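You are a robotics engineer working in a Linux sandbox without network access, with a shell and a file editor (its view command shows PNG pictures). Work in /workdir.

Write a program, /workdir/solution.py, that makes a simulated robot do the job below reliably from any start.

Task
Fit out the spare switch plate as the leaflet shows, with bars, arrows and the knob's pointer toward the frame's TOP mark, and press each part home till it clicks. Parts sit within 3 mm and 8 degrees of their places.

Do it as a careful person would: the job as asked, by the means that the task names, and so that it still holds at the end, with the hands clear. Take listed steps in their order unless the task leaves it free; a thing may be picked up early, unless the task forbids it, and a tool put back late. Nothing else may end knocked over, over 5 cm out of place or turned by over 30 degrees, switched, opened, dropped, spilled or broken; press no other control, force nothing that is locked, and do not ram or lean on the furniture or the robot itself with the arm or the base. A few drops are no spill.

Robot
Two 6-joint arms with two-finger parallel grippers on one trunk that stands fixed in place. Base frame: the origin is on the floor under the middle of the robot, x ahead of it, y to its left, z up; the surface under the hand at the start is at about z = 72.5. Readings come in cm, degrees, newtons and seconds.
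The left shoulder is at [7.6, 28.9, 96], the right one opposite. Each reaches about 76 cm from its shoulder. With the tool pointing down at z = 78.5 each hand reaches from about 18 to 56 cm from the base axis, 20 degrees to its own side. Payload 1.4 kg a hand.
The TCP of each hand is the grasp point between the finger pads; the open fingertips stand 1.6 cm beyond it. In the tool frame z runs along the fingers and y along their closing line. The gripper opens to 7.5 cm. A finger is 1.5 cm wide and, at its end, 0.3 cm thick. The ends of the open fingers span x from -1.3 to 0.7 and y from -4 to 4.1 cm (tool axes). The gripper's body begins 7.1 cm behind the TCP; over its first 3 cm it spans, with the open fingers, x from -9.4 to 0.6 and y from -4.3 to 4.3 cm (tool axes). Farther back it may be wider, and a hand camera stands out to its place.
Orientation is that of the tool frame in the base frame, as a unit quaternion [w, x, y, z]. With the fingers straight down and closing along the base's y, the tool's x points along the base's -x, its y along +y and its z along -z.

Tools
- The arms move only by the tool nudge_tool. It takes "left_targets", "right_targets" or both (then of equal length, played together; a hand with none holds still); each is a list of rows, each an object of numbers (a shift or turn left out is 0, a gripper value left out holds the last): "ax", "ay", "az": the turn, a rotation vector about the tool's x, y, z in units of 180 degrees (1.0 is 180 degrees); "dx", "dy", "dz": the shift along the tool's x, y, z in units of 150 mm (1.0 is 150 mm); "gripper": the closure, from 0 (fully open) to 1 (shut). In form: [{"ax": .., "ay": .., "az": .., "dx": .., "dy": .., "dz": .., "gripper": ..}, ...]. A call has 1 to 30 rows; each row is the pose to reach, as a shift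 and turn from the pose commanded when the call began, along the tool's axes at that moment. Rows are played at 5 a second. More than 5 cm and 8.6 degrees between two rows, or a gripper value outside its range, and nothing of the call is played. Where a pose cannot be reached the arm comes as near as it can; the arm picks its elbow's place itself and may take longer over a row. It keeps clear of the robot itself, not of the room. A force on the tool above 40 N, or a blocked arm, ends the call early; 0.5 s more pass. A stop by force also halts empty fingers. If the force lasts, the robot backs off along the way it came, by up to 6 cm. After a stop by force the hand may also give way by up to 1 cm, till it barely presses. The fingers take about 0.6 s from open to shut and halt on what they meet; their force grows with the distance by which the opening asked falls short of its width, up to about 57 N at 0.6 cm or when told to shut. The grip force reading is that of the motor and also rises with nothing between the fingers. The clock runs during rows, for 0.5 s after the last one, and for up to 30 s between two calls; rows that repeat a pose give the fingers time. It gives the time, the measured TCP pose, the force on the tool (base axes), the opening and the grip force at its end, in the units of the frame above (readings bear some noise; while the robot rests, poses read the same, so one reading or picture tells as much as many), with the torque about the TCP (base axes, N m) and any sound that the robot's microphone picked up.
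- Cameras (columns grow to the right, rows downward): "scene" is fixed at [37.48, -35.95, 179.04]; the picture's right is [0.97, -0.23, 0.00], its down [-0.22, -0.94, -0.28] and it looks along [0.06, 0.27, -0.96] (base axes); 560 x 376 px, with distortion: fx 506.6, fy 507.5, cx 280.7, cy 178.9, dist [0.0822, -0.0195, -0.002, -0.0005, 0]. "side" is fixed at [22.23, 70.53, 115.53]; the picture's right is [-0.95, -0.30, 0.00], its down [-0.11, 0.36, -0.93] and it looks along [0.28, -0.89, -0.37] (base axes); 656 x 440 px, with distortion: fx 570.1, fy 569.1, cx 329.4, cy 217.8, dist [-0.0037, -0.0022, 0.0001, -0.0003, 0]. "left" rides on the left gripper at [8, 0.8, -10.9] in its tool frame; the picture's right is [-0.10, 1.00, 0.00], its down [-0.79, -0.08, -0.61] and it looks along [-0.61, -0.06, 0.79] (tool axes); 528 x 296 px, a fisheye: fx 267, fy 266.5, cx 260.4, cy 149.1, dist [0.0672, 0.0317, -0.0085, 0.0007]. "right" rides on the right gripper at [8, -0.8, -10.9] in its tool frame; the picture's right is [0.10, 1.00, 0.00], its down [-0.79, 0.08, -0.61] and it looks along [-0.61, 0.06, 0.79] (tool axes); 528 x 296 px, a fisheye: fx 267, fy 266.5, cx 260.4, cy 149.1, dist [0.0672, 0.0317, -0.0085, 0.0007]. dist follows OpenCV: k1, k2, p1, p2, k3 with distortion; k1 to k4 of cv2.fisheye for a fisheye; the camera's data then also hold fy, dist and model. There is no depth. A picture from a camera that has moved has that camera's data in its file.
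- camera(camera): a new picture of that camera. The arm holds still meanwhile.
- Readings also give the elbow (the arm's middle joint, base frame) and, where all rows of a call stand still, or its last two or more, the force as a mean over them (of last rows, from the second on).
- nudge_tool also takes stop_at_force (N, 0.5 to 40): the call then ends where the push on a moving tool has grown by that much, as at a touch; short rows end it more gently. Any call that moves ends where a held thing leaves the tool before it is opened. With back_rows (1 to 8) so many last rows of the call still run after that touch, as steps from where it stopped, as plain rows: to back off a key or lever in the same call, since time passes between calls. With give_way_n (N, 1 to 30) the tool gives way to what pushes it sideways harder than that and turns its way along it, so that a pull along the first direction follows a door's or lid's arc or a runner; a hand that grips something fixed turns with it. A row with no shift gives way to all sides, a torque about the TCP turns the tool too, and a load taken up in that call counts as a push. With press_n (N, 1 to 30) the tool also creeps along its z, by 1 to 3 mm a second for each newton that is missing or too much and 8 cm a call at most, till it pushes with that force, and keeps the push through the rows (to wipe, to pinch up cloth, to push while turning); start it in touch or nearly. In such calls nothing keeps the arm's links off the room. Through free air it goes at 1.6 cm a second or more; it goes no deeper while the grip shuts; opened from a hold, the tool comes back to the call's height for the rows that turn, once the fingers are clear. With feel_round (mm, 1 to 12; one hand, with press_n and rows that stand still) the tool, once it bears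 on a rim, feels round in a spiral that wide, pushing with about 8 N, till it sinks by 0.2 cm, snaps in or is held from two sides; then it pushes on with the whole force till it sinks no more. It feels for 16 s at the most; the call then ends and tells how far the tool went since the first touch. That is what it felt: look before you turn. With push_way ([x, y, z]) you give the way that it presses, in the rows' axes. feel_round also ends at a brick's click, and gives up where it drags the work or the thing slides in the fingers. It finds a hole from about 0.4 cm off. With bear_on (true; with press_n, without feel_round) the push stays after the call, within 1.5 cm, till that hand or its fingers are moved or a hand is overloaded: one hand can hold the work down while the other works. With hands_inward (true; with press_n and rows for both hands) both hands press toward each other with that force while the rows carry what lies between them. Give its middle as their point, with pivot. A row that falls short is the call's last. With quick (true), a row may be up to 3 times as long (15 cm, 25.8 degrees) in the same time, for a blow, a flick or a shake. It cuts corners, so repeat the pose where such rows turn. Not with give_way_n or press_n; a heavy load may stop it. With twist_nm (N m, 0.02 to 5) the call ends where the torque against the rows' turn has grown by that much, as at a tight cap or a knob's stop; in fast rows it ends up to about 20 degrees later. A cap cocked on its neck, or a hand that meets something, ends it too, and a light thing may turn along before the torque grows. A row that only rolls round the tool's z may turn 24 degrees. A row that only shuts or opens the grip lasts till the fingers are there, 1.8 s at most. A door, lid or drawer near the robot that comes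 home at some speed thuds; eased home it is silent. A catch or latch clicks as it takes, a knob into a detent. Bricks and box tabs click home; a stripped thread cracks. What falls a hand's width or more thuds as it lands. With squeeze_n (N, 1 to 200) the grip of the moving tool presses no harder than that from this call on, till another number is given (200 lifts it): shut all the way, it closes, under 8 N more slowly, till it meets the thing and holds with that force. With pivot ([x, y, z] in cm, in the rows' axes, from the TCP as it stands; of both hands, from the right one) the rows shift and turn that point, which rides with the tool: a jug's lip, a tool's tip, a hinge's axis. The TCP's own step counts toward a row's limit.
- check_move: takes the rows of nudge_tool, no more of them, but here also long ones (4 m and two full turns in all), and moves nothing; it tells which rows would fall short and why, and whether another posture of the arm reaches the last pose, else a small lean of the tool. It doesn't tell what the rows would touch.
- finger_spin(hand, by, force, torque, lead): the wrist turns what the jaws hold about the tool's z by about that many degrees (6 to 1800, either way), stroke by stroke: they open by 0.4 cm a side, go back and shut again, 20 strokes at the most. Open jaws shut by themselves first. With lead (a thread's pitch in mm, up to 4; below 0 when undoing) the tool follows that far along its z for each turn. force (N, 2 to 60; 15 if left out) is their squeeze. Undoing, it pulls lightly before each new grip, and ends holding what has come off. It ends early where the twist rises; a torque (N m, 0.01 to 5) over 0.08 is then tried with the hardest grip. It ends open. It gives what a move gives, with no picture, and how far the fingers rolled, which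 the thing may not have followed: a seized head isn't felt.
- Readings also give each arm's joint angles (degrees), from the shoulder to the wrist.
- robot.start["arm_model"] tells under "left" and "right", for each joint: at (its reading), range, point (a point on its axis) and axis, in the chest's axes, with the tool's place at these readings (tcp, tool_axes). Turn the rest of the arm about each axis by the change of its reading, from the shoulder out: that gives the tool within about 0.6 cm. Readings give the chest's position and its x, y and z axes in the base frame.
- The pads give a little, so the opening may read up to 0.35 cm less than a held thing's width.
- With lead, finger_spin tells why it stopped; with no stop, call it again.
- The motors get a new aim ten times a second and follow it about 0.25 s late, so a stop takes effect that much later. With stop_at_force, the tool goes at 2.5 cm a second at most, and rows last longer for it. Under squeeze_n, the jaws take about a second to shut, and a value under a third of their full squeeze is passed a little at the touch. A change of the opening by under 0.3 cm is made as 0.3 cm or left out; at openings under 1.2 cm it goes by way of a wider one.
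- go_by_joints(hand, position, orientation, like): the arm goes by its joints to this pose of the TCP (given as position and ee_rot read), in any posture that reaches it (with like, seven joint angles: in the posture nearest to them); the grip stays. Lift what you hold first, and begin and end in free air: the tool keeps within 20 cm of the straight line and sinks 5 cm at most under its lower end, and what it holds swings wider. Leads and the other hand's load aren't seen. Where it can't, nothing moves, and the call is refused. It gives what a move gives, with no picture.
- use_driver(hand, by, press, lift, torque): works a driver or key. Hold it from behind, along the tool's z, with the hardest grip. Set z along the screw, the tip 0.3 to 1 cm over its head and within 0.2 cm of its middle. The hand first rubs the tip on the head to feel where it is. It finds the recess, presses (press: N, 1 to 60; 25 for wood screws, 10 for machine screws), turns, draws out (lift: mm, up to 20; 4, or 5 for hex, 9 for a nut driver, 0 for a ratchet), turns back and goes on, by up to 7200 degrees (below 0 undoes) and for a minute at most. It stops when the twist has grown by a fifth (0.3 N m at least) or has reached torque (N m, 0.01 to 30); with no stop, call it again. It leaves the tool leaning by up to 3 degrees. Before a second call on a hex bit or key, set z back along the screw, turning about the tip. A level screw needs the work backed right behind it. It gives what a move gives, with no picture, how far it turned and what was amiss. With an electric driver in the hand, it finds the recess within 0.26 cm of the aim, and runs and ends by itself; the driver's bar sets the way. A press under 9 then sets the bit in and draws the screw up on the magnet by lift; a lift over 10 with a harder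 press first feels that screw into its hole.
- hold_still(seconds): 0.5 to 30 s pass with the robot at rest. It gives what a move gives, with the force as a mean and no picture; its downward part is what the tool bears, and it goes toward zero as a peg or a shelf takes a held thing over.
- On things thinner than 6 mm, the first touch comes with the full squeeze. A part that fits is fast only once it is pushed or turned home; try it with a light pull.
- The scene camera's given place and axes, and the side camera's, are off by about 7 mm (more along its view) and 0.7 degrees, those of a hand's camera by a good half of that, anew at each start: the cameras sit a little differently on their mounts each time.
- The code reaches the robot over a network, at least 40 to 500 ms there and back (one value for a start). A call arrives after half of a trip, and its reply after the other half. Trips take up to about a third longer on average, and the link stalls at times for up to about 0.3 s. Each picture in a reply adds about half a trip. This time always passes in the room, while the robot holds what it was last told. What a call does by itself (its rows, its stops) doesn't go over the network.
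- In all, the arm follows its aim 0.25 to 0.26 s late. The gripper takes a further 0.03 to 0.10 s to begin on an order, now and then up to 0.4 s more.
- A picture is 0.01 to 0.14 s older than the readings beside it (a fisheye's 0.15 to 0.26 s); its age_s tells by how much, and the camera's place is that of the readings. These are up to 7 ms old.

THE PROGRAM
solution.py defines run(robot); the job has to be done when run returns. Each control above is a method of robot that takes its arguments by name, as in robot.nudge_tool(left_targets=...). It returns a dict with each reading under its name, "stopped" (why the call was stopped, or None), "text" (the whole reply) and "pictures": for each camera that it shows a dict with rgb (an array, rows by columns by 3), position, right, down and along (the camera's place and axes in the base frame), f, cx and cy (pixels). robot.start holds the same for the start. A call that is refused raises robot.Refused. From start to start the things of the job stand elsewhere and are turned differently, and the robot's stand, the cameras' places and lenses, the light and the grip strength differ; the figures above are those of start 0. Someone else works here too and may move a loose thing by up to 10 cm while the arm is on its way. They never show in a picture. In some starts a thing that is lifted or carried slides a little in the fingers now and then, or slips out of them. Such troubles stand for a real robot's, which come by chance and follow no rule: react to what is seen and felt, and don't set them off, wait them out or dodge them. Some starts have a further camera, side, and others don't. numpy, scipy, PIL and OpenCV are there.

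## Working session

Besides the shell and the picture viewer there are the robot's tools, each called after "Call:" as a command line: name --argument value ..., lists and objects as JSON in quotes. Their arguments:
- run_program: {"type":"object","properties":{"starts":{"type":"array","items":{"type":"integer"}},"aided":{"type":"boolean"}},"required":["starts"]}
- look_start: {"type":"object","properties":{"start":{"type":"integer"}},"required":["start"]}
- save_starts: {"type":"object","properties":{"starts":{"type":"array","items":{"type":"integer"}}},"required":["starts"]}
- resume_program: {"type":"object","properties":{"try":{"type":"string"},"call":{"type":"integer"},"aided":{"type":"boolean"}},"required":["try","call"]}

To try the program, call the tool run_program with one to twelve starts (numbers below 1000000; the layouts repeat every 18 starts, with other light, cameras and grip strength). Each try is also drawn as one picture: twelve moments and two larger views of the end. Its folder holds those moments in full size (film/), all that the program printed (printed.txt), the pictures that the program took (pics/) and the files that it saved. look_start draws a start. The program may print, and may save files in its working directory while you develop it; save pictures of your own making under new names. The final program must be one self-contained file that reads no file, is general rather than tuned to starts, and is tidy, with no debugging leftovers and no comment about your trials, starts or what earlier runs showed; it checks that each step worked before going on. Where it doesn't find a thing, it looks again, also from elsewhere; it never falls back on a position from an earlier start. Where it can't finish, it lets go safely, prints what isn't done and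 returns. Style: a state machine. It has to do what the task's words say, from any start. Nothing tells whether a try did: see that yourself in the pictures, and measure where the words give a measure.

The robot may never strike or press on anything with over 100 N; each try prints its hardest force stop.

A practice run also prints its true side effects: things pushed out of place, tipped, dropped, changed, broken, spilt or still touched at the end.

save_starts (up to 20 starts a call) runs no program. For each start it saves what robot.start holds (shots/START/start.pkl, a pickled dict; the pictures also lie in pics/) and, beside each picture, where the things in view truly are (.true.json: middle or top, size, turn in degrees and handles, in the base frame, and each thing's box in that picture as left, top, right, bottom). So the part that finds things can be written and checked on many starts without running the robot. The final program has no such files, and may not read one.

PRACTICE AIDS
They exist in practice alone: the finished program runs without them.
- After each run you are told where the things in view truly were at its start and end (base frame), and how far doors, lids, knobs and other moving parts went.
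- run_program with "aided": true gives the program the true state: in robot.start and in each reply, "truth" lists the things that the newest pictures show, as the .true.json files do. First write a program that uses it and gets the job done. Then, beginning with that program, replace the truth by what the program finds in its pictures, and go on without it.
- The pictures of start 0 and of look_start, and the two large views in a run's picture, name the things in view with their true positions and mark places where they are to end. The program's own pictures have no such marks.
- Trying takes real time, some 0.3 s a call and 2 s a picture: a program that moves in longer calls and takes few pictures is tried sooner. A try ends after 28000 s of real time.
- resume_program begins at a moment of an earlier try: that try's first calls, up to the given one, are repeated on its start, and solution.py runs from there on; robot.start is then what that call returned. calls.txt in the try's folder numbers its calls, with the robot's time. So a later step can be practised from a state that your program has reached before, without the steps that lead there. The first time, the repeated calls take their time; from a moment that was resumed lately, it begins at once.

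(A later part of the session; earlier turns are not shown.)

```bash
cd /workdir && cat src/p6.py
```

```text
# ---------------------------------------------------------------- what stands where

DOWN = turn('y', 180)
PARKED = [np.array([58.0, 0, 103, 74, 0, 0]), np.array([90.0, 0, 103, 74, 0, 0])]
SEATED = sigmas(0.04, 0.04, 0.04, 0.3, 0.3, 0.4)
IN_GRIP, SLIPPED = sigmas(0.2, 0.1, 0.2, 1.2, 1.2, 1.2), sigmas(0.5, 0.15, 0.5, 2, 10, 2)
LOOSE = sigmas(0.15, 0.15, 0.4, 3, 3, 3)
PRESS = (5, 11, 16, 20, 24, 27, 30)
Held = collections.namedtuple('Held', 'arm name T width')


def clear_of_stand(T):
    """Whether the gripper keeps away from the shelf that the robot stands on."""
    corners = xf(T, HAND.corners)
    return ((corners[..., 0] > 18) | (corners[..., 2] > 97)).all(-1)


def share_found(bodies):
    """The share of the bodies' edges that a fit has found; a few edges count for little."""
    return sum(body.match * body.points for body in bodies) / (sum(body.points for body in bodies) + 5)


class Bench:
    """The robot's two arms, and the poses of the things as its cameras last showed them."""

    def __init__(self, robot):
        self.robot, self.rig = robot, Rig()
        self.arms = {hand: Arm(robot, self.rig, hand) for hand in SHOULDERS}
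        self.things, self.seated, self.table_colours = {}, [], {}
        self.held, self.scene_error = None, np.eye(4)

    def relief(self, *but):
        return Relief([(SHAPES[name], T) for name, T in self.things.items() if name not in but])

    def middle(self, name):
        return xf(self.things[name], SHAPES[name].centre)

    # moving through free air

    def route(self, arm, q):
        """Dense postures to a posture: up, over the things by the joints, and down."""
        poses, relief = self.rig.tool(arm.hand, np.linspace(arm.aim, q, 80)), self.relief()
        gap = np.minimum(relief.tool_gap(poses, 7.5, 1.5), relief.tool_gap(poses, 2.5, 1.5))
        if self.held and self.held.arm is arm:
            gap = np.minimum(gap, relief.gap(xf(poses @ self.held.T, thinned(SHAPES[self.held.name].edge, 0.5)), 1.5))
        steps = np.arange(len(poses))
        lift = np.max(1.3 - gap - 0.1 * np.maximum(np.abs(steps - steps[:, None]) - 8, 0), axis=1, initial=0)
        over = pose(p=lift[:, None] * UP) @ poses
        return np.vstack([arm.straight(poses[0], over[0]), self.rig.joints(arm.hand, over), arm.straight(over[-1], poses[-1])])

    def go(self, arm, q, opening=None):
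        path = paced(arm.hand, self.route(arm, q), 2.2 if self.held else 3.0, 7.5)
        arm.play(np.vstack([path, q, q]), opening)

    def park(self, arm, k=0):
        q = PARKED[k] * [np.sign(SHOULDERS[arm.hand][1]), 1, 1, 1, 1, 1]
        if np.abs(q - arm.aim).max() > 5:
            self.go(arm, q)

    def travel(self, arm, q, opening=None):
        """Takes an arm to a posture, after the other arm has made way."""
        for other in self.arms.values():
            if other is not arm and other.aim[0] * np.sign(SHOULDERS[other.hand][1]) < 45:
                self.park(other)
        self.go(arm, q, opening)

    def viewpoint(self, point, arms, distance=19.0, heading=None, steepness=60):
        """The arm and the posture from which a hand camera has the best view of a point."""
        yaw, pitch, offset, away = np.array(list(itertools.product(range(-135, 136, 15), range(-30, 51, 10), (0, 8),
                                                                   distance + np.arange(0, 40, 3)))).T
        options, relief = [], self.relief()
        for arm in arms:
            tools = turn('z', yaw) @ turn('y', -pitch) @ DOWN
            cameras = tools @ self.rig.errors(arm.hand)[2]
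            sight = (cameras @ turn('x', offset))[:, :3, 2]
            tools[:, :3, 3] = point - sight * away[:, None] - cameras[:, :3, 3]
            q = self.rig.joints(arm.hand, tools)
            cost = away + 0.15 * np.abs(np.degrees(np.arcsin(-sight[:, 2])) - steepness) + 0.01 * np.abs(q - arm.aim).sum(1)
            if heading is not None:
                cost += 0.2 * np.abs(yaw - heading)
            good = np.flatnonzero((leeway(q) > 6) & clear_of_stand(tools) & (tools[:, 2, 3] > TABLE + 6.5))
            good = good[relief.tool_gap(tools[good], 7.5, 1.5) > 2]
            options += [(cost[k], arm, q[k]) for k in good]
        if not options:
            raise Trouble('no hand camera can see the place')
        return min(options, key=lambda option: option[0])[1:]

    def fingertips(self, name):
        """The arm, the tool's pose and its point of touch that are best for pressing a part into its seat."""
        fit, seat = FITS[kind(name)], seat_of(name, self.things)
        yaw, pitch = np.array([(yaw, pitch) for yaw in range(0, 360, 10) if min(yaw % 180, -yaw % 180) <= fit.skew
                               for pitch in (-32, -24, -16, -8, 8, 16, 24, 32, 40)]).T
        touches = np.c_[np.where(pitch > 0, 0.65, -0.55), 0 * pitch, np.full(len(pitch), TIP)]
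        tools = seat @ shift(z=fit.face) @ turn('z', yaw) @ turn('y', -pitch) @ DOWN @ pose(p=-touches)
        relief = Relief([(SHAPES[other], T) for other, T in {**self.things, name: seat}.items()])
        gaps, options = relief.tool_gap(shift(z=0.5) @ tools, fit.opening, 0.4), []
        for arm, k in itertools.product(self.arms.values(), np.flatnonzero((gaps > 0.2) & clear_of_stand(tools))):
            q = self.rig.joints(arm.hand, tools[k])
            aim = pushing(arm.hand, q, touches[k], -PRESS[-1] * UP)
            slack = leeway(np.array([q, aim, self.rig.joints(arm.hand, shift(z=4) @ tools[k])])).min()
            cost = (pitch[k] / 25) ** 2 + np.abs(aim - q)[3:].sum() / 15 + max(16 - slack, 0) ** 2 / 40 + 5 * max(0.45 - gaps[k], 0)
            options += [(cost + 0.01 * np.abs(q - arm.aim).sum(), arm, tools[k], touches[k])] * int(slack > 3)
        if not options:
            raise Trouble('no hand can press there')
        return min(options, key=lambda option: option[0])[1:]

    # looking

    def picture(self, camera):
        return View(self.robot.camera(camera=camera)['pictures'][camera])

    def sort_colours(self, camera, view):
        if camera not in self.table_colours:
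            self.table_colours[camera] = view.table_colour()
        view.sort_colours(self.table_colours[camera])

    def scene_view(self):
        view = self.picture('scene')
        view.T = view.T @ self.scene_error
        for hand, arm in self.arms.items():
            for shape, T in gripper(arm.tool, 7.5) + list(zip(LINKS, links(hand, arm.q))):
                view.hidden |= view.outline(shape, T, 8)
        self.sort_colours('scene', view)
        return view

    def level_scene(self, view):
        """Corrects the scene camera's pose by the things that lie flat in its picture."""
        given = view.T
        bodies = {name: Body(SHAPES[name], T, ON_TABLE) for name, T in self.things.items()}
        fit(view, list(bodies.values()), sigmas(0.5, 0.5, 1.0, 0.5, 0.5, 0.5), (2.5, 2, 1.5, 1.5))
        self.scene_error = self.scene_error @ inv(given) @ view.T
        self.things.update({name: body.T for name, body in bodies.items()})

    def recheck(self, view):
        """Forgets the loose things that the scene camera plainly shows to be gone."""
        for name in set(self.things) - {'frame', *self.seated}:
            shape, T = SHAPES[name], self.things[name]
            if view.shows(view.pixels(xf(T, shape.corners)), 8).all():
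                find = best_turn(view, Body(shape, T, ON_TABLE), backdrop(view, self.things, name)[0])
                LOG.append(('recheck', name, round(float(find.merit), 2), round(float(apart(T, find.body.T)[0]), 2)))
                if find.merit < STILL_THERE or apart(T, find.body.T)[0] > 1:
                    del self.things[name]

    def hand_view(self, arm):
        """A picture of a hand camera, at the pose that the rig expects, with the gripper masked."""
        view = self.picture(arm.hand)
        self.rig.move_on(arm.hand, arm.q)
        view.T, _, view.prior = self.rig.expect(functools.partial(self.rig.camera, arm.hand, arm.q))
        for shape, T in fingers(arm.tool, arm.opening):
            view.hidden |= view.outline(shape, T, 3)
        view.hidden[int(0.79 * view.size[1]):] = 1
        self.sort_colours(arm.hand, view)
        return view

    def anchors(self, but=None):
        """The frame and what sits in it."""
        return [Body(SHAPES[name], self.things[name], None if name == 'frame' else SEATED)
                for name in ['frame'] + self.seated if name != but]

    def refine(self, arm, view, bodies, guess):
        """Fits the hand camera and the bodies together; the rig learns from it if their edges were found."""
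        information = fit(view, bodies, view.prior, (3, 2, 1.5), guess)
        good = share_found(bodies) > 0.5
        if good:
            self.rig.learn(functools.partial(self.rig.camera, arm.hand, arm.q), view.T, information)
        return good

    def bearing(self, view, anchors, others=()):
        """The share of the anchors' edges that can be found in a hand camera's picture, and the camera's pose for that."""
        expected, guess, tries = view.T, None, []
        while len(tries) < 4:
            fit(view, anchors + list(others), view.prior, (4, 3, 2, 1.5), guess)
            tries.append((share_found(anchors), view.T))
            view.T = expected
            if tries[-1][0] > 0.78:
                break
            guess = inv(seek(view, anchors, list(others), expected, view.prior / 1.5)) @ expected
        LOG.append(('bearing', [round(float(t[0]), 2) for t in tries], sum(b.points for b in anchors)))
        return max(tries, key=lambda entry: entry[0])

    def measure_mount(self, arm):
        """Finds how the hand camera sits on the tool, from the outline of the fingers."""
        def model(x):
            return self.rig.errors(arm.hand, x)[2]

        for opening, reaches in ((7.5, (14, 10, 6, 4, 3, 2, 2)), (2.0, (7, 5, 3, 2, 2)), (4.5, (5, 3, 2, 2))):
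            arm.grip(opening)
            view = self.picture(arm.hand)
            view.T, _, prior = self.rig.expect(model)
            body = Body(FingerOutline(arm.opening), np.eye(4))
            information = fit(view, [body], prior, reaches)
            if body.match > 0.5:
                self.rig.learn(model, view.T, information)

    def sight_frame(self, arm, heading, steepness):
        """Looks at the frame, to learn the arm's errors. Tells whether it was seen."""
        frame = self.things['frame']
        self.travel(*self.viewpoint(frame[:3, 3] + FRAME_TOP * UP, [arm], 22.0, heading, steepness), 7.5)
        view = self.hand_view(arm)
        match, camera = self.bearing(view, self.anchors())
        return match > 0.68 and self.refine(arm, view, self.anchors(), camera)

    def observe(self, arm, name, afresh):
        """Measures a loose thing, where it is taken to be, with a hand camera. Tells whether it is there.

        Afresh, it may also lie on another side or prove to be one of the things that look like it.
        """
        view, body, middle = self.hand_view(arm), Body(SHAPES[name], self.things[name], ON_TABLE), self.middle(name)
        others, odds = backdrop(view, self.things, name)
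        options = [(name, best_fit(view, body, others, odds, sigmas(0.5, 0.5, 0.003, 0.02, 0.02, 18 / body.shape.radius)))]
        if afresh:
            group = next(group for group in SEARCH_ORDER if name in group)
            options += [(other, identify(view, other, middle[:2], self.things, others, odds, True))
                        for other in group if other not in self.seated]
        found, find = max(options, key=lambda option: option[1].merit)
        LOG.append(('observe', name, [(o[0], round(float(o[1].merit), 2)) for o in options]))
        del self.things[name]
        if find.merit > STILL_THERE:
            self.refine(arm, view, [find.body] + others, find.camera)
            self.things[found] = self.rig.camera(arm.hand, arm.q) @ inv(view.T) @ find.body.T
        return name in self.things

    def measure_held(self):
        """Measures how the held thing sits in the fingers. Gives how far its corners lie from where they were thought to."""
        arm, name, before, _ = self.held
        view, shape, finds = self.hand_view(arm), SHAPES[name], []
        for prior in (IN_GRIP, SLIPPED):
            body = Body(shape, arm.tool @ before, prior, arm.tool @ shift(z=1), held=True)
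            finds.append(best_fit(view, body, [], view.odds, prior))
        find = finds[int(finds[1].merit > finds[0].merit + 0.12)]
        LOG.append(('held', [round(float(t[0]), 2) for t in finds], between(arm.tool, find.body.T @ inv(before)) * [1, 1, 1, 57.3, 57.3, 57.3], arm.opening))
        if find.merit < STILL_THERE:
            raise Trouble('it is not to be seen in the fingers')
        self.held = self.held._replace(T=inv(arm.tool) @ find.body.T)
        return np.linalg.norm(xf(self.held.T, shape.corners) - xf(before, shape.corners), axis=1).mean()

    def watch(self, arm):
        """Measures the held thing and the frame against each other. Tells whether both were seen."""
        view, anchors, shape = self.hand_view(arm), self.anchors(), SHAPES[self.held.name]
        match, camera = self.bearing(view, anchors, [Body(shape, arm.tool @ self.held.T, held=True, measured=False)])
        body = Body(shape, arm.tool @ self.held.T, sigmas(0.08, 0.08, 0.08, 1, 1, 1), held=True)
        good = match > 0.55 and self.refine(arm, view, [body] + anchors, camera)
        if good:
            self.held = self.held._replace(T=self.rig.errors(arm.hand)[2] @ inv(view.T) @ body.T)
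        LOG.append(('watch', good, round(float(body.match), 2), body.points, [(round(float(b.match), 2), b.points) for b in anchors if b.points]))
        return good and body.match > 0.6

    def inspect(self, arm, name):
        """Measures a part that has been let go in its place, against the frame. Tells whether it is there."""
        view, anchors, shape = self.hand_view(arm), self.anchors(name), SHAPES[name]
        expected, (match, view.T) = view.T, self.bearing(view, anchors, [Body(shape, self.things[name], measured=False)])
        find = best_fit(view, Body(shape, self.things[name], LOOSE), anchors, view.odds, LOOSE)
        view.T = expected
        there = match > 0.55 and self.refine(arm, view, [find.body] + anchors, find.camera) and find.merit > STILL_THERE
        LOG.append(('inspect', name, round(float(find.merit), 2), round(float(find.body.match), 2), find.body.points, off_seat(name, self.things, find.body.T) * [1, 1, 1, 57.3, 57.3, 57.3]))
        if there:
            self.things[name] = find.body.T
        return there
```

```bash
cd /workdir && cat src/p7.py; cat x/rec.py; cat off.py; cat mo.py
```

```text
# ---------------------------------------------------------------- the job

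class Job:
    """The state machine. Each state is a method that gives the next one."""
    PATIENCE = 10

    def __init__(self, robot):
        self.bench = Bench(robot)
        self.rig, self.things = self.bench.rig, self.bench.things
        self.name = self.arm = self.plan = self.way = None
        self.counts, self.shunned = collections.Counter(), []

    def run(self, state):
        while state:
            try:
                self.counts[state.__name__] += 1
                state = state() if self.counts[state.__name__] <= self.PATIENCE else self.finish()
            except (Trouble, self.bench.robot.Refused) as trouble:
                print(f'{self.name or "setting up"}: {trouble}')
                state = self.recover

    def find_all(self, parking):
        for arm in self.bench.arms.values():
            self.bench.park(arm, parking)
        view = self.bench.scene_view()
        self.bench.recheck(view)
        locate(view, THINGS, self.things, any_side=self.name is not None)
        return view

    def let_go(self, play):
        arm, name, T, width = self.bench.held
        arm.relax()
        self.things[name], self.bench.held = arm.tool @ T, None
        arm.grip(max(width + play, 1.3))
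        arm.line(shift(z=4.5) @ arm.aimed, step=1.2)

    # the states

    def calibrate(self):
        """Finds the things, and learns the errors of both arms from the frame."""
        bench = self.bench
        for arm in bench.arms.values():
            bench.measure_mount(arm)
        view = self.find_all(1 - self.counts['calibrate'] % 2)
        if 'frame' not in self.things:
            raise Trouble('the frame is not to be seen')
        bench.level_scene(view)
        for hand, arm in bench.arms.items():
            side = np.sign(SHOULDERS[hand][1])
            if sum(bench.sight_frame(arm, side * heading, steep) for heading, steep in ((-80, 50), (-20, 60), (30, 70), (-40, 35))) < 2:
                del self.things['frame']
                raise Trouble(f'the {hand} camera does not find the frame')
        return self.choose

    def choose(self):
        """Takes the leaflet's next part."""
        self.name = next((name for name in LEAFLET if name not in self.bench.seated), None)
        self.counts, self.shunned = collections.Counter(), []
        for arm in self.bench.arms.values():
            arm.clicks = 0
        return self.survey if self.name else self.finish

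    def survey(self):
        """Looks over the table, and searches for whatever is no longer where it was."""
        self.bench.recheck(self.bench.scene_view())
        if set(THINGS) - set(self.things):
            self.find_all(0)
        if self.name not in self.things:
            self.find_all(1)
        return self.look if self.name in self.things else self.sweep

    def sweep(self):
        """Searches the table with the hand cameras."""
        bench = self.bench
        for y, x in [(y, x) for k, y in enumerate(range(-45, 46, 18)) for x in (32, 50, 68)[::(-1) ** k]]:
            arm, q = bench.viewpoint(np.array([x, y, TABLE]), bench.arms.values(), 27.0)
            bench.travel(arm, q, 7.5)
            locate(bench.hand_view(arm), THINGS, self.things, (x - 11, x + 11, y - 11, y + 11), True)
            if self.name in self.things:
                return self.look
        raise Trouble('it is not to be found')

    def look(self):
        """Measures the part from close by."""
        arm, q = self.bench.viewpoint(self.bench.middle(self.name), self.bench.arms.values())
        self.bench.travel(arm, q, 7.5)
        if self.bench.observe(arm, self.name, True):
            return self.grasp
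        return self.sweep if self.counts['survey'] % 3 == 0 else self.survey

    def grasp(self):
        """Takes the part in the grip that leads best to its seat."""
        bench, name, before = self.bench, self.name, self.things[self.name]
        self.plan = Plan(self.rig, name, self.things)
        pick = self.plan.first_grip(before, self.shunned)
        if pick is None:
            raise Trouble('no hand can take it')
        arm = self.arm = bench.arms[pick.hand]
        LOG.append(('pick', pick.hand, pick.width, self.rig.joints(pick.hand, pick.tool), xf(pick.grip, (0, 0, TIP)), pick.grip[:3, 2]))
        bench.travel(arm, self.rig.joints(pick.hand, shift(z=4.5) @ pick.tool), 7.5)
        arm.settle(arm.aimed)
        if not bench.observe(arm, name, False):
            self.shunned.append(pick)
            return self.survey
        if not np.less(apart(before, self.things[name]), (1.0, 8)).all():
            return self.look
        tool = self.things[name] @ inv(before) @ pick.tool
        arm.grip(pick.width + Plan.PLAY + 0.3)
        arm.line(tool, step=1.0, shake=0.8)
        miss = (inv(arm.tool) @ tool)[:3, 3]
        self.shunned.append(pick)
        if np.linalg.norm(miss) > 0.6:
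            raise Trouble('the fingers do not get round it')
        arm.grip(0)
        LOG.append(('gripped', miss, arm.opening))
        if not -0.45 < arm.opening - pick.width < 0.3:
            arm.grip(max(arm.opening, pick.width) + Plan.PLAY)
            raise Trouble('the fingers did not shut on it as they should')
        del self.things[name]
        bench.held = Held(arm, name, pose(p=miss * (1, 0, 1)) @ inv(pick.grip), arm.opening)
        arm.line(shift(z=4.5) @ arm.aimed, step=1.0)
        self.shunned.pop()
        return self.carry

    def carry(self):
        """Sees how the part sits in the fingers, and takes it to its seat or to where it is to be gripped anew."""
        bench, arm = self.bench, self.arm
        bench.measure_held()
        self.way = self.plan.destination(arm.hand, inv(bench.held.T), bench.held.width, self.counts['insert'] % 5 < 4)
        if not len(self.way):
            raise Trouble('it can be put down nowhere')
        bench.travel(arm, self.rig.joints(arm.hand, shift(z=2.0) @ self.way[0] @ inv(bench.held.T)))
        if bench.measure_held() > 0.4:
            return self.carry
        return self.insert if len(self.way) > 1 else self.set_down

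    def set_down(self):
        """Puts the part on the table."""
        tool, shape = self.way[0] @ inv(self.bench.held.T), SHAPES[self.name]
        self.arm.line(shift(z=0.8) @ tool, step=1.0)
        self.arm.line(shift(z=-0.6) @ tool, step=0.4)
        self.let_go(Plan.PLAY)
        self.things[self.name] = at_rest(shape, self.things[self.name])
        self.shunned = []
        return self.look

    def insert(self):
        """Steers the part over its seat, and slides it in."""
        bench, arm, fit = self.bench, self.arm, FITS[kind(self.name)]
        bench.watch(arm)
        arm.settle(self.way[0] @ inv(bench.held.T))
        if not bench.watch(arm):
            return self.carry
        seat = seat_of(self.name, self.things)
        LOG.append(('hover', between(self.way[0], arm.tool @ bench.held.T) * [1, 1, 1, 57.3, 57.3, 57.3]))
        arm.line(*self.way[1:] @ inv(bench.held.T), step=0.35)
        LOG.append(('in', off_seat(self.name, self.things, arm.tool @ bench.held.T) * [1, 1, 1, 57.3, 57.3, 57.3], arm.reply[arm.hand + '_contact_force']))
        if fit.low < 0.5 and arm.press(bench.held.T[:3, 3], PRESS):
            self.let_go(0.6)
            return self.check
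        bench.watch(arm)
        height = (inv(seat) @ arm.tool @ bench.held.T)[2, 3]
        LOG.append(('seen', off_seat(self.name, self.things, arm.tool @ bench.held.T) * [1, 1, 1, 57.3, 57.3, 57.3]))
        if height < fit.caught:
            self.let_go(0.6)
            return self.press
        arm.line(shift(z=2.5) @ arm.tool, step=0.8)
        return self.carry

    def press(self):
        """Presses the part home with the fingertips."""
        bench, name, fit = self.bench, self.name, FITS[kind(self.name)]
        arm, tool, touch = bench.fingertips(name)
        self.arm = arm
        LOG.append(('tips', arm.hand, self.rig.joints(arm.hand, tool)))
        bench.travel(arm, self.rig.joints(arm.hand, shift(z=4.0) @ tool), max(fit.opening, 4.5))
        if not bench.inspect(arm, name):
            return self.check
        arm.grip(fit.opening)
        arm.line(shift(z=-0.3) @ tool, step=0.8)
        arm.press(touch, PRESS)
        arm.line(shift(z=4.0) @ tool, step=1.2)
        return self.check

    def check(self):
        """Sees whether the part sits in its place."""
        bench, name = self.bench, self.name
        seat = seat_of(name, self.things)
        self.arm.grip(7.5)
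        there = bench.inspect(self.arm, name)
        if not there:
            self.arm, q = bench.viewpoint(bench.middle(name), bench.arms.values())
            bench.travel(self.arm, q, 7.5)
            there = bench.inspect(self.arm, name)
        if not there:
            del self.things[name]
            return self.survey
        off = off_seat(name, self.things, self.things[name])
        if np.hypot(*off[:2]) > 0.3 + 0.1 * off[2] or np.degrees(np.linalg.norm(off[3:])) > 8 + 5 * off[2]:
            return self.grasp
        clicked = any(arm.clicks for arm in bench.arms.values())
        if off[2] > 0.3 or not (clicked or self.counts['press'] > 2):
            return self.press
        self.things[name] = seat
        bench.seated.append(name)
        return self.choose

    def recover(self):
        """Gets clear after a step that failed."""
        bench = self.bench
        if bench.held and bench.held.arm.opening < min(bench.held.width - 0.3, 0.25):
            bench.held = None
        for arm in bench.arms.values():
            if arm.tool[2, 3] < TABLE + 9:
                arm.line(shift(z=4.0) @ arm.aimed, step=1.0)
        return self.carry if bench.held else self.survey if self.name else self.calibrate

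    def finish(self):
        """Lets go, takes the hands clear, and tells what is not done."""
        for arm in self.bench.arms.values():
            self.bench.park(arm)
        left = [name for name in LEAFLET if name not in self.bench.seated]
        print('Not fitted: ' + ', '.join(left) if left else 'The switch plate is fitted out.')


def run(robot):
    job = Job(robot)
    job.run(job.calibrate)

import pickle, time, os
np.set_printoptions(precision=2,suppress=True,linewidth=200)
S6=np.array([1,1,1,57.3,57.3,57.3])
def flush():
    rc=[l for l in LOG if l[0]=='recheck']
    if rc: print('    recheck',' '.join(f'{l[1]}:{l[2]}/{l[3]}' for l in sorted(rc,key=lambda l:l[2])[:4]))
    for l in LOG:
        if l[0]!='recheck': print('   ',*l)
    LOG.clear()
def say(*a): flush(); print(*a)
class Recorder:
    """dev only"""
    def __init__(s,robot): s.r=robot; s.start=robot.start; s.Refused=robot.Refused; s.n=0; s.log=[]; s.t=robot.start['t']
    def __getattr__(s,n):
        def call(**kw):
            r=getattr(s.r,n)(**kw); s.n+=1; s.log.append((n,kw,{k:v for k,v in r.items() if k!='pictures'})); s.t=r.get('t',s.t)
            odd={k:v for k,v in r.items() if k not in('t','pictures','text','stopped') and not k.startswith(('left_','right_','chest')) and 'joints allow' not in k and k!='stops so far'}
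            if odd and n!='camera': LOG.append(('ODD',s.n,odd))
            return r
        return call
    def save(s): pickle.dump(s.log,open('rec.pkl','wb'))
def bright(img): return (np.clip(img[...,::-1]/255*1.4,0,1)**.75*255).astype(np.uint8)
def overlay(view,items,scale=2):
    im=cv2.resize(bright(view.image),None,fx=scale,fy=scale,interpolation=cv2.INTER_CUBIC); scene=[(s,inv(view.T)@T) for s,T in items]
    for i,(sh,T) in enumerate(scene):
        idx,n=visible_edges(view,scene,i,.3)
        for u in view.project(xf(T,sh.edge[idx])): cv2.circle(im,tuple(np.round(((u+.5)*scale-.5)*8).astype(int)),5,(0,255,0) if i==0 else (0,0,255),-1,cv2.LINE_AA,3)
    return im
_refine=Bench.refine
def refine(s,arm,view,bodies,*a,**k):
    g=_refine(s,arm,view,bodies,*a,**k); cv2.imwrite(f'o{s.robot.n:04d}.jpg',overlay(view,[(b.shape,b.T) for b in bodies])[:470,150:900]); return g
Bench.refine=refine
_hv=Bench.hand_view
def hand_view(s,arm): s.last=_hv(s,arm); return s.last
Bench.hand_view=hand_view
_mh=Bench.measure_held
def measure_held(s):
    try: return _mh(s)
    finally: cv2.imwrite(f'o{s.robot.n:04d}.jpg',overlay(s.last,[(SHAPES[s.held.name],s.held.arm.tool@s.held.T)])[:470,150:900])
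Bench.measure_held=measure_held
def keep(job,state):
    b=job.bench; h=b.held and (b.held.arm.hand,)+tuple(b.held[1:]); os.makedirs('st',exist_ok=True)
    pickle.dump(dict(things=b.things,seated=b.seated,tc=b.table_colours,se=b.scene_error,rig=b.rig.__dict__,held=h,aims={k:a.aim for k,a in b.arms.items()},n=b.robot.n,state=state,
        name=job.name,arm=job.arm and job.arm.hand,way=job.way,counts=job.counts,shunned=[tuple(p) for p in job.shunned]),open(f'st/{b.robot.n}.pkl','wb'))
def restore(job,path):
    d=pickle.load(open(path,'rb')); b=job.bench; b.things.update(d['things']); b.seated,b.table_colours,b.scene_error=d['seated'],d['tc'],d['se']; b.rig.__dict__.update(d['rig'])
    h=d['held']; b.held=h and Held(b.arms[h[0]],*h[1:]); b.robot.n=d['n']
    for k,a in b.arms.items(): a.aim=d['aims'][k]
    job.name,job.arm,job.way,job.counts,job.shunned=d['name'],b.arms.get(d['arm']),d['way'],d['counts'],[Pick(*p) for p in d['shunned']]
    if job.name and h: job.plan=Plan(b.rig,job.name,b.things)
    return getattr(job,d['state'])
def werr(A,B):
    """B relative to A in world axes"""
    return np.r_[B[:3,3]-A[:3,3],np.degrees(rotvec(B[:3,:3]@A[:3,:3].T))]
class Stop(Exception): pass
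CFG={}
def traced(name):
    f=getattr(Job,name)
    def g(s):
        say(f'[{s.bench.robot.n} t={s.bench.robot.t:.0f} cpu={time.process_time():.0f}] {s.name} {name}'); keep(s,name)
        if name=='recover':
            CFG['troubles']=CFG.get('troubles',99)-1
            if CFG['troubles']<0: raise Stop
        if (s.name,name)==CFG.get('until') or s.counts[name]>CFG.get('repeat',99): raise Stop
        try: return f(s)
        finally: flush()
    g.__name__=name; setattr(Job,name,g)
for _n in [n for n in vars(Job) if n[0]!='_' and callable(getattr(Job,n)) and getattr(Job,n).__code__.co_argcount==1 and not isinstance(vars(Job)[n],property)]: traced(_n)
def run(robot):
    robot=Recorder(robot); job=Job(robot)
    try: job.run(restore(job,'/workdir/runs/%s/st/%d.pkl'%CFG['resume']) if 'resume' in CFG else job.calibrate)
    except Stop: say('STOPPED')
    finally: flush(); robot.save()
"""offline replay: job,state=load('015',114)"""
import glob,json,os,sys,pickle
for f in sorted(glob.glob('/workdir/src/p*.py'))+['/workdir/x/rec.py']: exec(compile(open(f).read(),f,'exec'))
os.makedirs('/tmp/off',exist_ok=True); os.chdir('/tmp/off')
def load_pic(f):
    d=json.load(open(f[:-4]+'.json')); d['rgb']=cv2.imread(f)[...,::-1].copy(); return d
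class Offline:
    class Refused(Exception): pass
    def __init__(s,run,n):
        s.dir=glob.glob(f'/workdir/runs/{run}*')[0]; s.log=pickle.load(open(s.dir+'/rec.pkl','rb'))
        s.base=min(int(os.path.basename(f)[:-4]) for f in glob.glob(s.dir+'/st/*.pkl'))
        cams=[i for i,e in enumerate(s.log) if e[0]=='camera']; files=sorted(glob.glob(s.dir+'/pics/*.png'),key=lambda f:int(os.path.basename(f).split('_')[0]))[-len(cams):]
        s.files=dict(zip(cams,files)); s.k=n-s.base; s.start=next(e[2] for e in s.log[:s.k][::-1]+s.log if 'left_position' in e[2])
    def nudge_tool(s,**kw):
        if s.k>=len(s.log): raise Stop
        if s.log[s.k][0]!='camera': s.k+=1
        return next(e[2] for e in s.log[:s.k][::-1] if 'left_position' in e[2])
    def camera(s,camera):
        while s.log[s.k][0]!='camera': s.k+=1
        s.k+=1; assert s.log[s.k-1][1]['camera']==camera; return {'pictures':{camera:load_pic(s.files[s.k-1])}}
def load(run,n):
    r=Offline(run,n); job=Job(Recorder(r)); return job,restore(job,f'{r.dir}/st/{n}.pkl')
def at(run,n):
    """job ready to take the picture of call n"""
    d=glob.glob(f'/workdir/runs/{run}*')[0]; m=max(k for k in (int(os.path.basename(f)[:-4]) for f in glob.glob(d+'/st/*.pkl')) if k<n)
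    job,_=load(run,m); r=job.bench.robot.r; r.k=n-1-r.base; job.bench.robot.n=n-1
    for a in job.bench.arms.values(): a.note(next(e[2] for e in r.log[:r.k][::-1]+[(0,0,r.start)] if 'left_position' in e[2])); a.aim=a.q
    return job,job.bench,job.bench.arms.get(r.log[r.k][1]['camera'])
def show(view,items,f='/workdir/v/o.jpg'): cv2.imwrite(f,overlay(view,items))
import sys,glob,cv2,numpy as np
d=glob.glob(f'runs/{sys.argv[1]}*')[0]; ims=[]
for a in sys.argv[2:]:
    if a[0]=='p':
        f=sorted(glob.glob(f'{d}/pics/*{a[1:]}_*.png'))[0]; im=cv2.imread(f); im=(np.clip(im/255*1.4,0,1)**.75*255).astype(np.uint8); im=cv2.resize(im,None,fx=2,fy=2,interpolation=cv2.INTER_CUBIC)[:470,150:900]
    else: im=cv2.imread(f'{d}/o{int(a):04d}.jpg')
    if im is None: print('no',a); continue
    im=cv2.resize(im,(600,376),interpolation=cv2.INTER_AREA); cv2.putText(im,a,(5,22),0,.7,(0,255,255),2); ims.append(im)
while len(ims)%2 and len(ims)>1: ims.append(ims[0]*0)
cv2.imwrite('v/mo.jpg',np.vstack([np.hstack(ims[i:i+2]) for i in range(0,len(ims),2)]))
```

```bash
cd /workdir && cat runs/021*/printed.txt | cut -c1-220; ls runs/021*/ | head -50; cat t14.py
```

```text
[426 t=671 cpu=1] blue rocker survey
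    recheck yellow rocker:0.69/0.01 red rocker:0.71/0.01 blue rocker:0.8/0.01 guard:0.91/0.0
[427 t=671 cpu=1] blue rocker look
    observe blue rocker [('blue rocker', 0.78), ('blue rocker', 0.85)]
[430 t=681 cpu=1] blue rocker grasp
    pick right 2.1 [ -7.45  58.35  71.17  24.47  12.23 -17.77] [ 0.   -1.18  0.4 ] [ 0.    0.5  -0.87]
    observe blue rocker [('blue rocker', 0.83)]
    gripped [0.26 0.06 0.17] 2.0
[437 t=697 cpu=2] blue rocker carry
    held [0.61, 0.63] [ 0.27  0.01 -0.33  0.18 -1.63 -0.01] 2.0
    held [0.55, 0.47] [ 0.07  0.03 -0.05  0.69 -0.89  0.44] 2.0
[440 t=703 cpu=3] blue rocker insert
    bearing [0.47, 0.82] 810
    watch True 0.96 48 [(0.96, 23), (0.76, 78), (0.73, 73), (0.69, 42), (0.76, 70), (0.67, 109), (0.97, 29), (0.91, 386)]
    bearing [0.82] 848
    watch True 0.81 59 [(1.0, 52), (0.81, 74), (0.78, 86), (0.32, 44), (0.74, 98), (0.65, 115), (1.0, 27), (0.92, 376)]
    hover [ 0.09 -0.04 -0.28 -0.25 -0.43  0.21]
    in [-0.47 -0.01  0.38  1.1   0.93 -0.03] [6.1, 6.7, 0.5]
    press 5 [47.54 13.03 77.53] [6.6, 8.3, 2.2] 0
    press 11 [47.39 12.92 77.32] [3.2, 3.3, 9.3] 0
    press 16 [47.16 12.87 77.16] [5.0, 5.1, 13.8] 0
    press 20 [47.11 12.65 76.99] [3.7, 2.4, 18.8] 0
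    ODD 449 {'stopped in row 3 (right hand)': 'the arm was blocked; the commanded pose is now the measured one'}
blue rocker: stopped in row 3 (right hand): the arm was blocked; the commanded pose is now the measured one
[449 t=719 cpu=5] blue rocker recover
[450 t=720 cpu=5] blue rocker carry
    held [0.56, 0.59] [-0.07  0.    0.07  0.33  0.06 -0.25] 2.0
    held [0.54, 0.65] [ 0.   -0.06  0.01 -0.85 -0.38 -0.54] 2.0
[453 t=722 cpu=5] blue rocker insert
    bearing [0.62, 0.66, 0.66, 0.66] 962
    watch True 0.87 62 [(0.99, 103), (0.8, 109), (0.83, 83), (0.7, 46), (0.68, 69), (0.69, 113), (0.95, 41), (0.48, 412)]
    bearing [0.88] 903
    watch True 0.84 64 [(0.93, 109), (0.8, 76), (0.91, 65), (0.59, 22), (0.76, 95), (0.65, 101), (1.0, 27), (0.97, 360)]
    hover [ 0.69 -0.84 -0.72 -2.41 -1.15 -0.39]
    in [-0.1   0.08  0.03  0.73 -0.08 -0.29] [-1.0, -1.6, 0.7]
    press 5 [47.77 12.54 77.12] [-5.7, -7.2, 5.4] 0
    press 11 [47.64 12.51 76.99] [0.5, 0.5, 10.4] 0
    press 16 [47.51 12.42 76.84] [-0.5, -0.9, 15.6] 0
    ODD 461 {'heard': 'snap'}
    press 20 [47.46 12.21 76.62] [1.2, 1.8, 19.1] 1
[465 t=742 cpu=8] blue rocker check
    bearing [0.75, 0.86] 842
    inspect blue rocker 0.69 0.72 119 [-0.01  0.14 -0.06  1.92  0.14 -0.37]
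[467 t=744 cpu=10] blue rocker choose
[467 t=744 cpu=10] yellow rocker survey
    recheck yellow rocker:0.68/0.06 red rocker:0.79/0.09 rest:0.9/0.07 guard:0.92/0.0
[468 t=744 cpu=10] yellow rocker look
    observe yellow rocker [('yellow rocker', 0.68), ('yellow rocker', 0.67)]
[470 t=750 cpu=11] yellow rocker grasp
    pick right 2.1 [ 5.41 64.86 54.75 47.2   3.34 -6.6 ] [ 0.   -1.21  0.37] [ 0.    0.26 -0.97]
    observe yellow rocker [('yellow rocker', 0.83)]
    gripped [0.19 0.02 0.23] 2.0
[477 t=769 cpu=11] yellow rocker carry
    held [0.74, 0.86] [ 0.24  0.02 -0.83  0.99  3.49  0.56] 2.0
    held [0.69, 0.7] [ 0.04 -0.02 -0.07 -0.11  0.41  0.  ] 2.0
[480 t=773 cpu=12] yellow rocker insert
    bearing [0.71, 0.71, 0.71, 0.71] 960
    watch True 0.91 70 [(0.79, 42), (0.94, 109), (0.89, 85), (0.93, 60), (0.72, 96), (0.53, 30), (0.6, 414), (0.68, 134)]
    bearing [0.79] 937
    watch True 0.99 76 [(0.96, 106), (0.76, 105), (0.75, 81), (0.74, 43), (0.61, 83), (0.65, 43), (0.84, 406), (0.73, 132)]
    hover [ 0.09 -0.01  0.03 -0.24 -0.07  0.74]
    in [-0.09  0.29  0.99  1.6   0.24 -0.04] [-2.9, -3.7, 4.3]
    press 5 [47.94  5.84 78.14] [-4.0, -4.2, 3.4] 0
    press 11 [47.82  5.85 78.09] [8.1, 5.7, 10.5] 0
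    press 16 [47.78  5.71 77.95] [3.1, 2.9, 16.0] 0
    press 20 [47.64  5.69 77.85] [-2.6, -4.4, 19.7] 0
    press 24 [47.48  5.51 77.52] [-1.2, -1.5, 22.3] 0
    press 27 [47.45  5.46 77.41] [-2.1, -2.0, 25.7] 0
    ODD 491 {'stopped in row 2 (right hand)': 'the arm was blocked; the commanded pose is now the measured one'}
yellow rocker: stopped in row 2 (right hand): the arm was blocked; the commanded pose is now the measured one
[491 t=790 cpu=14] yellow rocker recover
STOPPED
calls.txt
film
film.png
o0430.jpg
o0433.jpg
o0438.jpg
o0440.jpg
o0441.jpg
o0443.jpg
o0451.jpg
o0453.jpg
o0454.jpg
o0456.jpg
o0467.jpg
o0470.jpg
o0473.jpg
o0478.jpg
o0480.jpg
o0481.jpg
o0483.jpg
pics
printed.txt
rec.pkl
solution.py
st
exec(open('/workdir/off.py').read())
V=[]
for run,n in (('018',367),('018',370),('019',387),('019',417),('020',417),('020',426),('021',456),('021',467),('021',443)):
    try: job,b,arm=at(run,n)
    except Exception as e: print(run,n,e); continue
    view=b.hand_view(arm); an=b.anchors('cover'); 
    if n>380: view.T=b.bearing(view,an,[Body(SHAPES['cover'],b.things['cover'],measured=False)])[1]
    else: an=[]
    V.append((n,view,an,b.things['cover'],b.things['frame']@shift(z=FRAME_TOP) if n>380 else b.things['cover']))
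LOG.clear()
for z0,z1 in ((0,.6),(0,.75),(0,.45)):
  for L,W,l,w in ((24.5,8.9,18.26,4.66),):
    sh=Shape([(r,'black') for r in ring((L,W),(l,w),z0,z1)],[],.25,HALVES); out=[]
    for n,view,an,T,ref in V:
        body=Body(sh,T,sigmas(.3,.3,.3,2,2,2)); fit(view,[body]+an,None,(4,3,2,1.5)); out.append(f'{n}:{body.match:.2f}/{(inv(ref)@body.T)[2,3]+z1:.2f}')
    print(z0,z1,*out)
job,b,arm=at('021',456); view=b.hand_view(arm); cv2.imwrite('/workdir/v/o.jpg',overlay(view,[],5)[0:500,1200:2300])
```

```bash
cd /workdir && cat runs/020*/printed.txt | cut -c1-200 | head -90; ls runs; ls shots | head -30
```

```text
[415 t=657 cpu=1] cover press
    tips left [-30.6   55.21  66.11  51.76  -5.79  48.65]
    bearing [0.73, 0.72, 0.72, 0.75] 275
    inspect cover 0.9 0.98 165 [-0.03 -0.03  0.22  0.62  0.01 -0.47]
    press 5 [48.11  9.21 77.39] [-0.2, -1.2, 3.4] 0
    press 11 [48.02  9.25 77.19] [-1.2, 1.4, 8.2] 0
    ODD 422 {'heard': 'snap'}
    press 16 [48.03  9.22 77.04] [6.6, -2.9, 13.3] 1
[424 t=670 cpu=3] cover check
    bearing [0.69, 0.72, 0.72, 0.72] 481
    inspect cover 0.87 0.92 157 [-0.08 -0.05  0.03  0.03 -0.34 -0.31]
[426 t=671 cpu=5] cover choose
[426 t=671 cpu=5] blue rocker survey
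    recheck yellow rocker:0.72/0.01 red rocker:0.73/0.01 blue rocker:0.73/0.02 guard:0.92/0.01
[427 t=671 cpu=5] blue rocker look
    observe blue rocker [('blue rocker', 0.79), ('blue rocker', 0.81)]
[430 t=683 cpu=6] blue rocker grasp
    pick right 2.1 [ -6.07  68.64  48.17  43.93   9.13 -17.48] [0.   0.08 0.43] [ 0.    0.38 -0.92]
    observe blue rocker [('blue rocker', 0.96)]
blue rocker: the fingers do not get round it
[435 t=691 cpu=7] blue rocker recover
[436 t=692 cpu=7] blue rocker survey
    recheck yellow rocker:0.72/0.02 rest:0.89/0.07 knob:0.96/0.0
[437 t=692 cpu=7] blue rocker look
    observe blue rocker [('blue rocker', 0.84), ('blue rocker', 0.83)]
[439 t=694 cpu=8] blue rocker grasp
    pick right 4.4 [  6.13  80.48  30.77  66.69 -21.03 -97.6 ] [-0.01 -0.    0.39] [ 0.38  0.   -0.92]
    observe blue rocker [('blue rocker', 0.95)]
    gripped [ 0.16 -0.13 -0.29] 4.32
[446 t=706 cpu=9] blue rocker carry
    held [0.82, 0.82] [-0.39 -0.04  0.25 -0.31  0.47 -0.31] 4.32
    held [0.66, 0.6] [-0.03  0.03  0.24  0.74  0.35 -1.12] 4.29
[449 t=711 cpu=9] blue rocker set_down
[454 t=717 cpu=10] blue rocker look
    observe blue rocker [('blue rocker', 0.87), ('blue rocker', 0.87)]
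[456 t=719 cpu=10] blue rocker grasp
    pick left 4.4 [-49.6   75.38  37.15  65.6   -0.51 -47.76] [-0.05 -0.    0.4 ] [ 0.  0. -1.]
    observe blue rocker [('blue rocker', 0.98)]
    gripped [-0.14 -0.1  -0.32] 4.32
[464 t=739 cpu=11] blue rocker carry
    held [0.88, 0.92] [ 0.06 -0.05  0.23  0.05  0.34  0.05] 4.32
    held [0.55, 0.55] [0.02 0.02 0.03 0.14 1.2  0.21] 4.26
[467 t=742 cpu=12] blue rocker insert
STOPPED
002_start0
003_start0
004_start0
005_start12
006_start0
007_start0
007_start12
007_start7
008_start0
009_start0
010_start0
011_start0
012_start0
013_start0
014_start0
015_start0
016_start0
017_start0
018_start0
019_start0
020_start0
021_start0
0
1
10
11
12
13
14
15
16
17
2
3
4
5
6
7
8
9
```

```bash
cd /workdir && python3 mo.py 021 473 478 481 483 443 456
```

```text
(no output)
```

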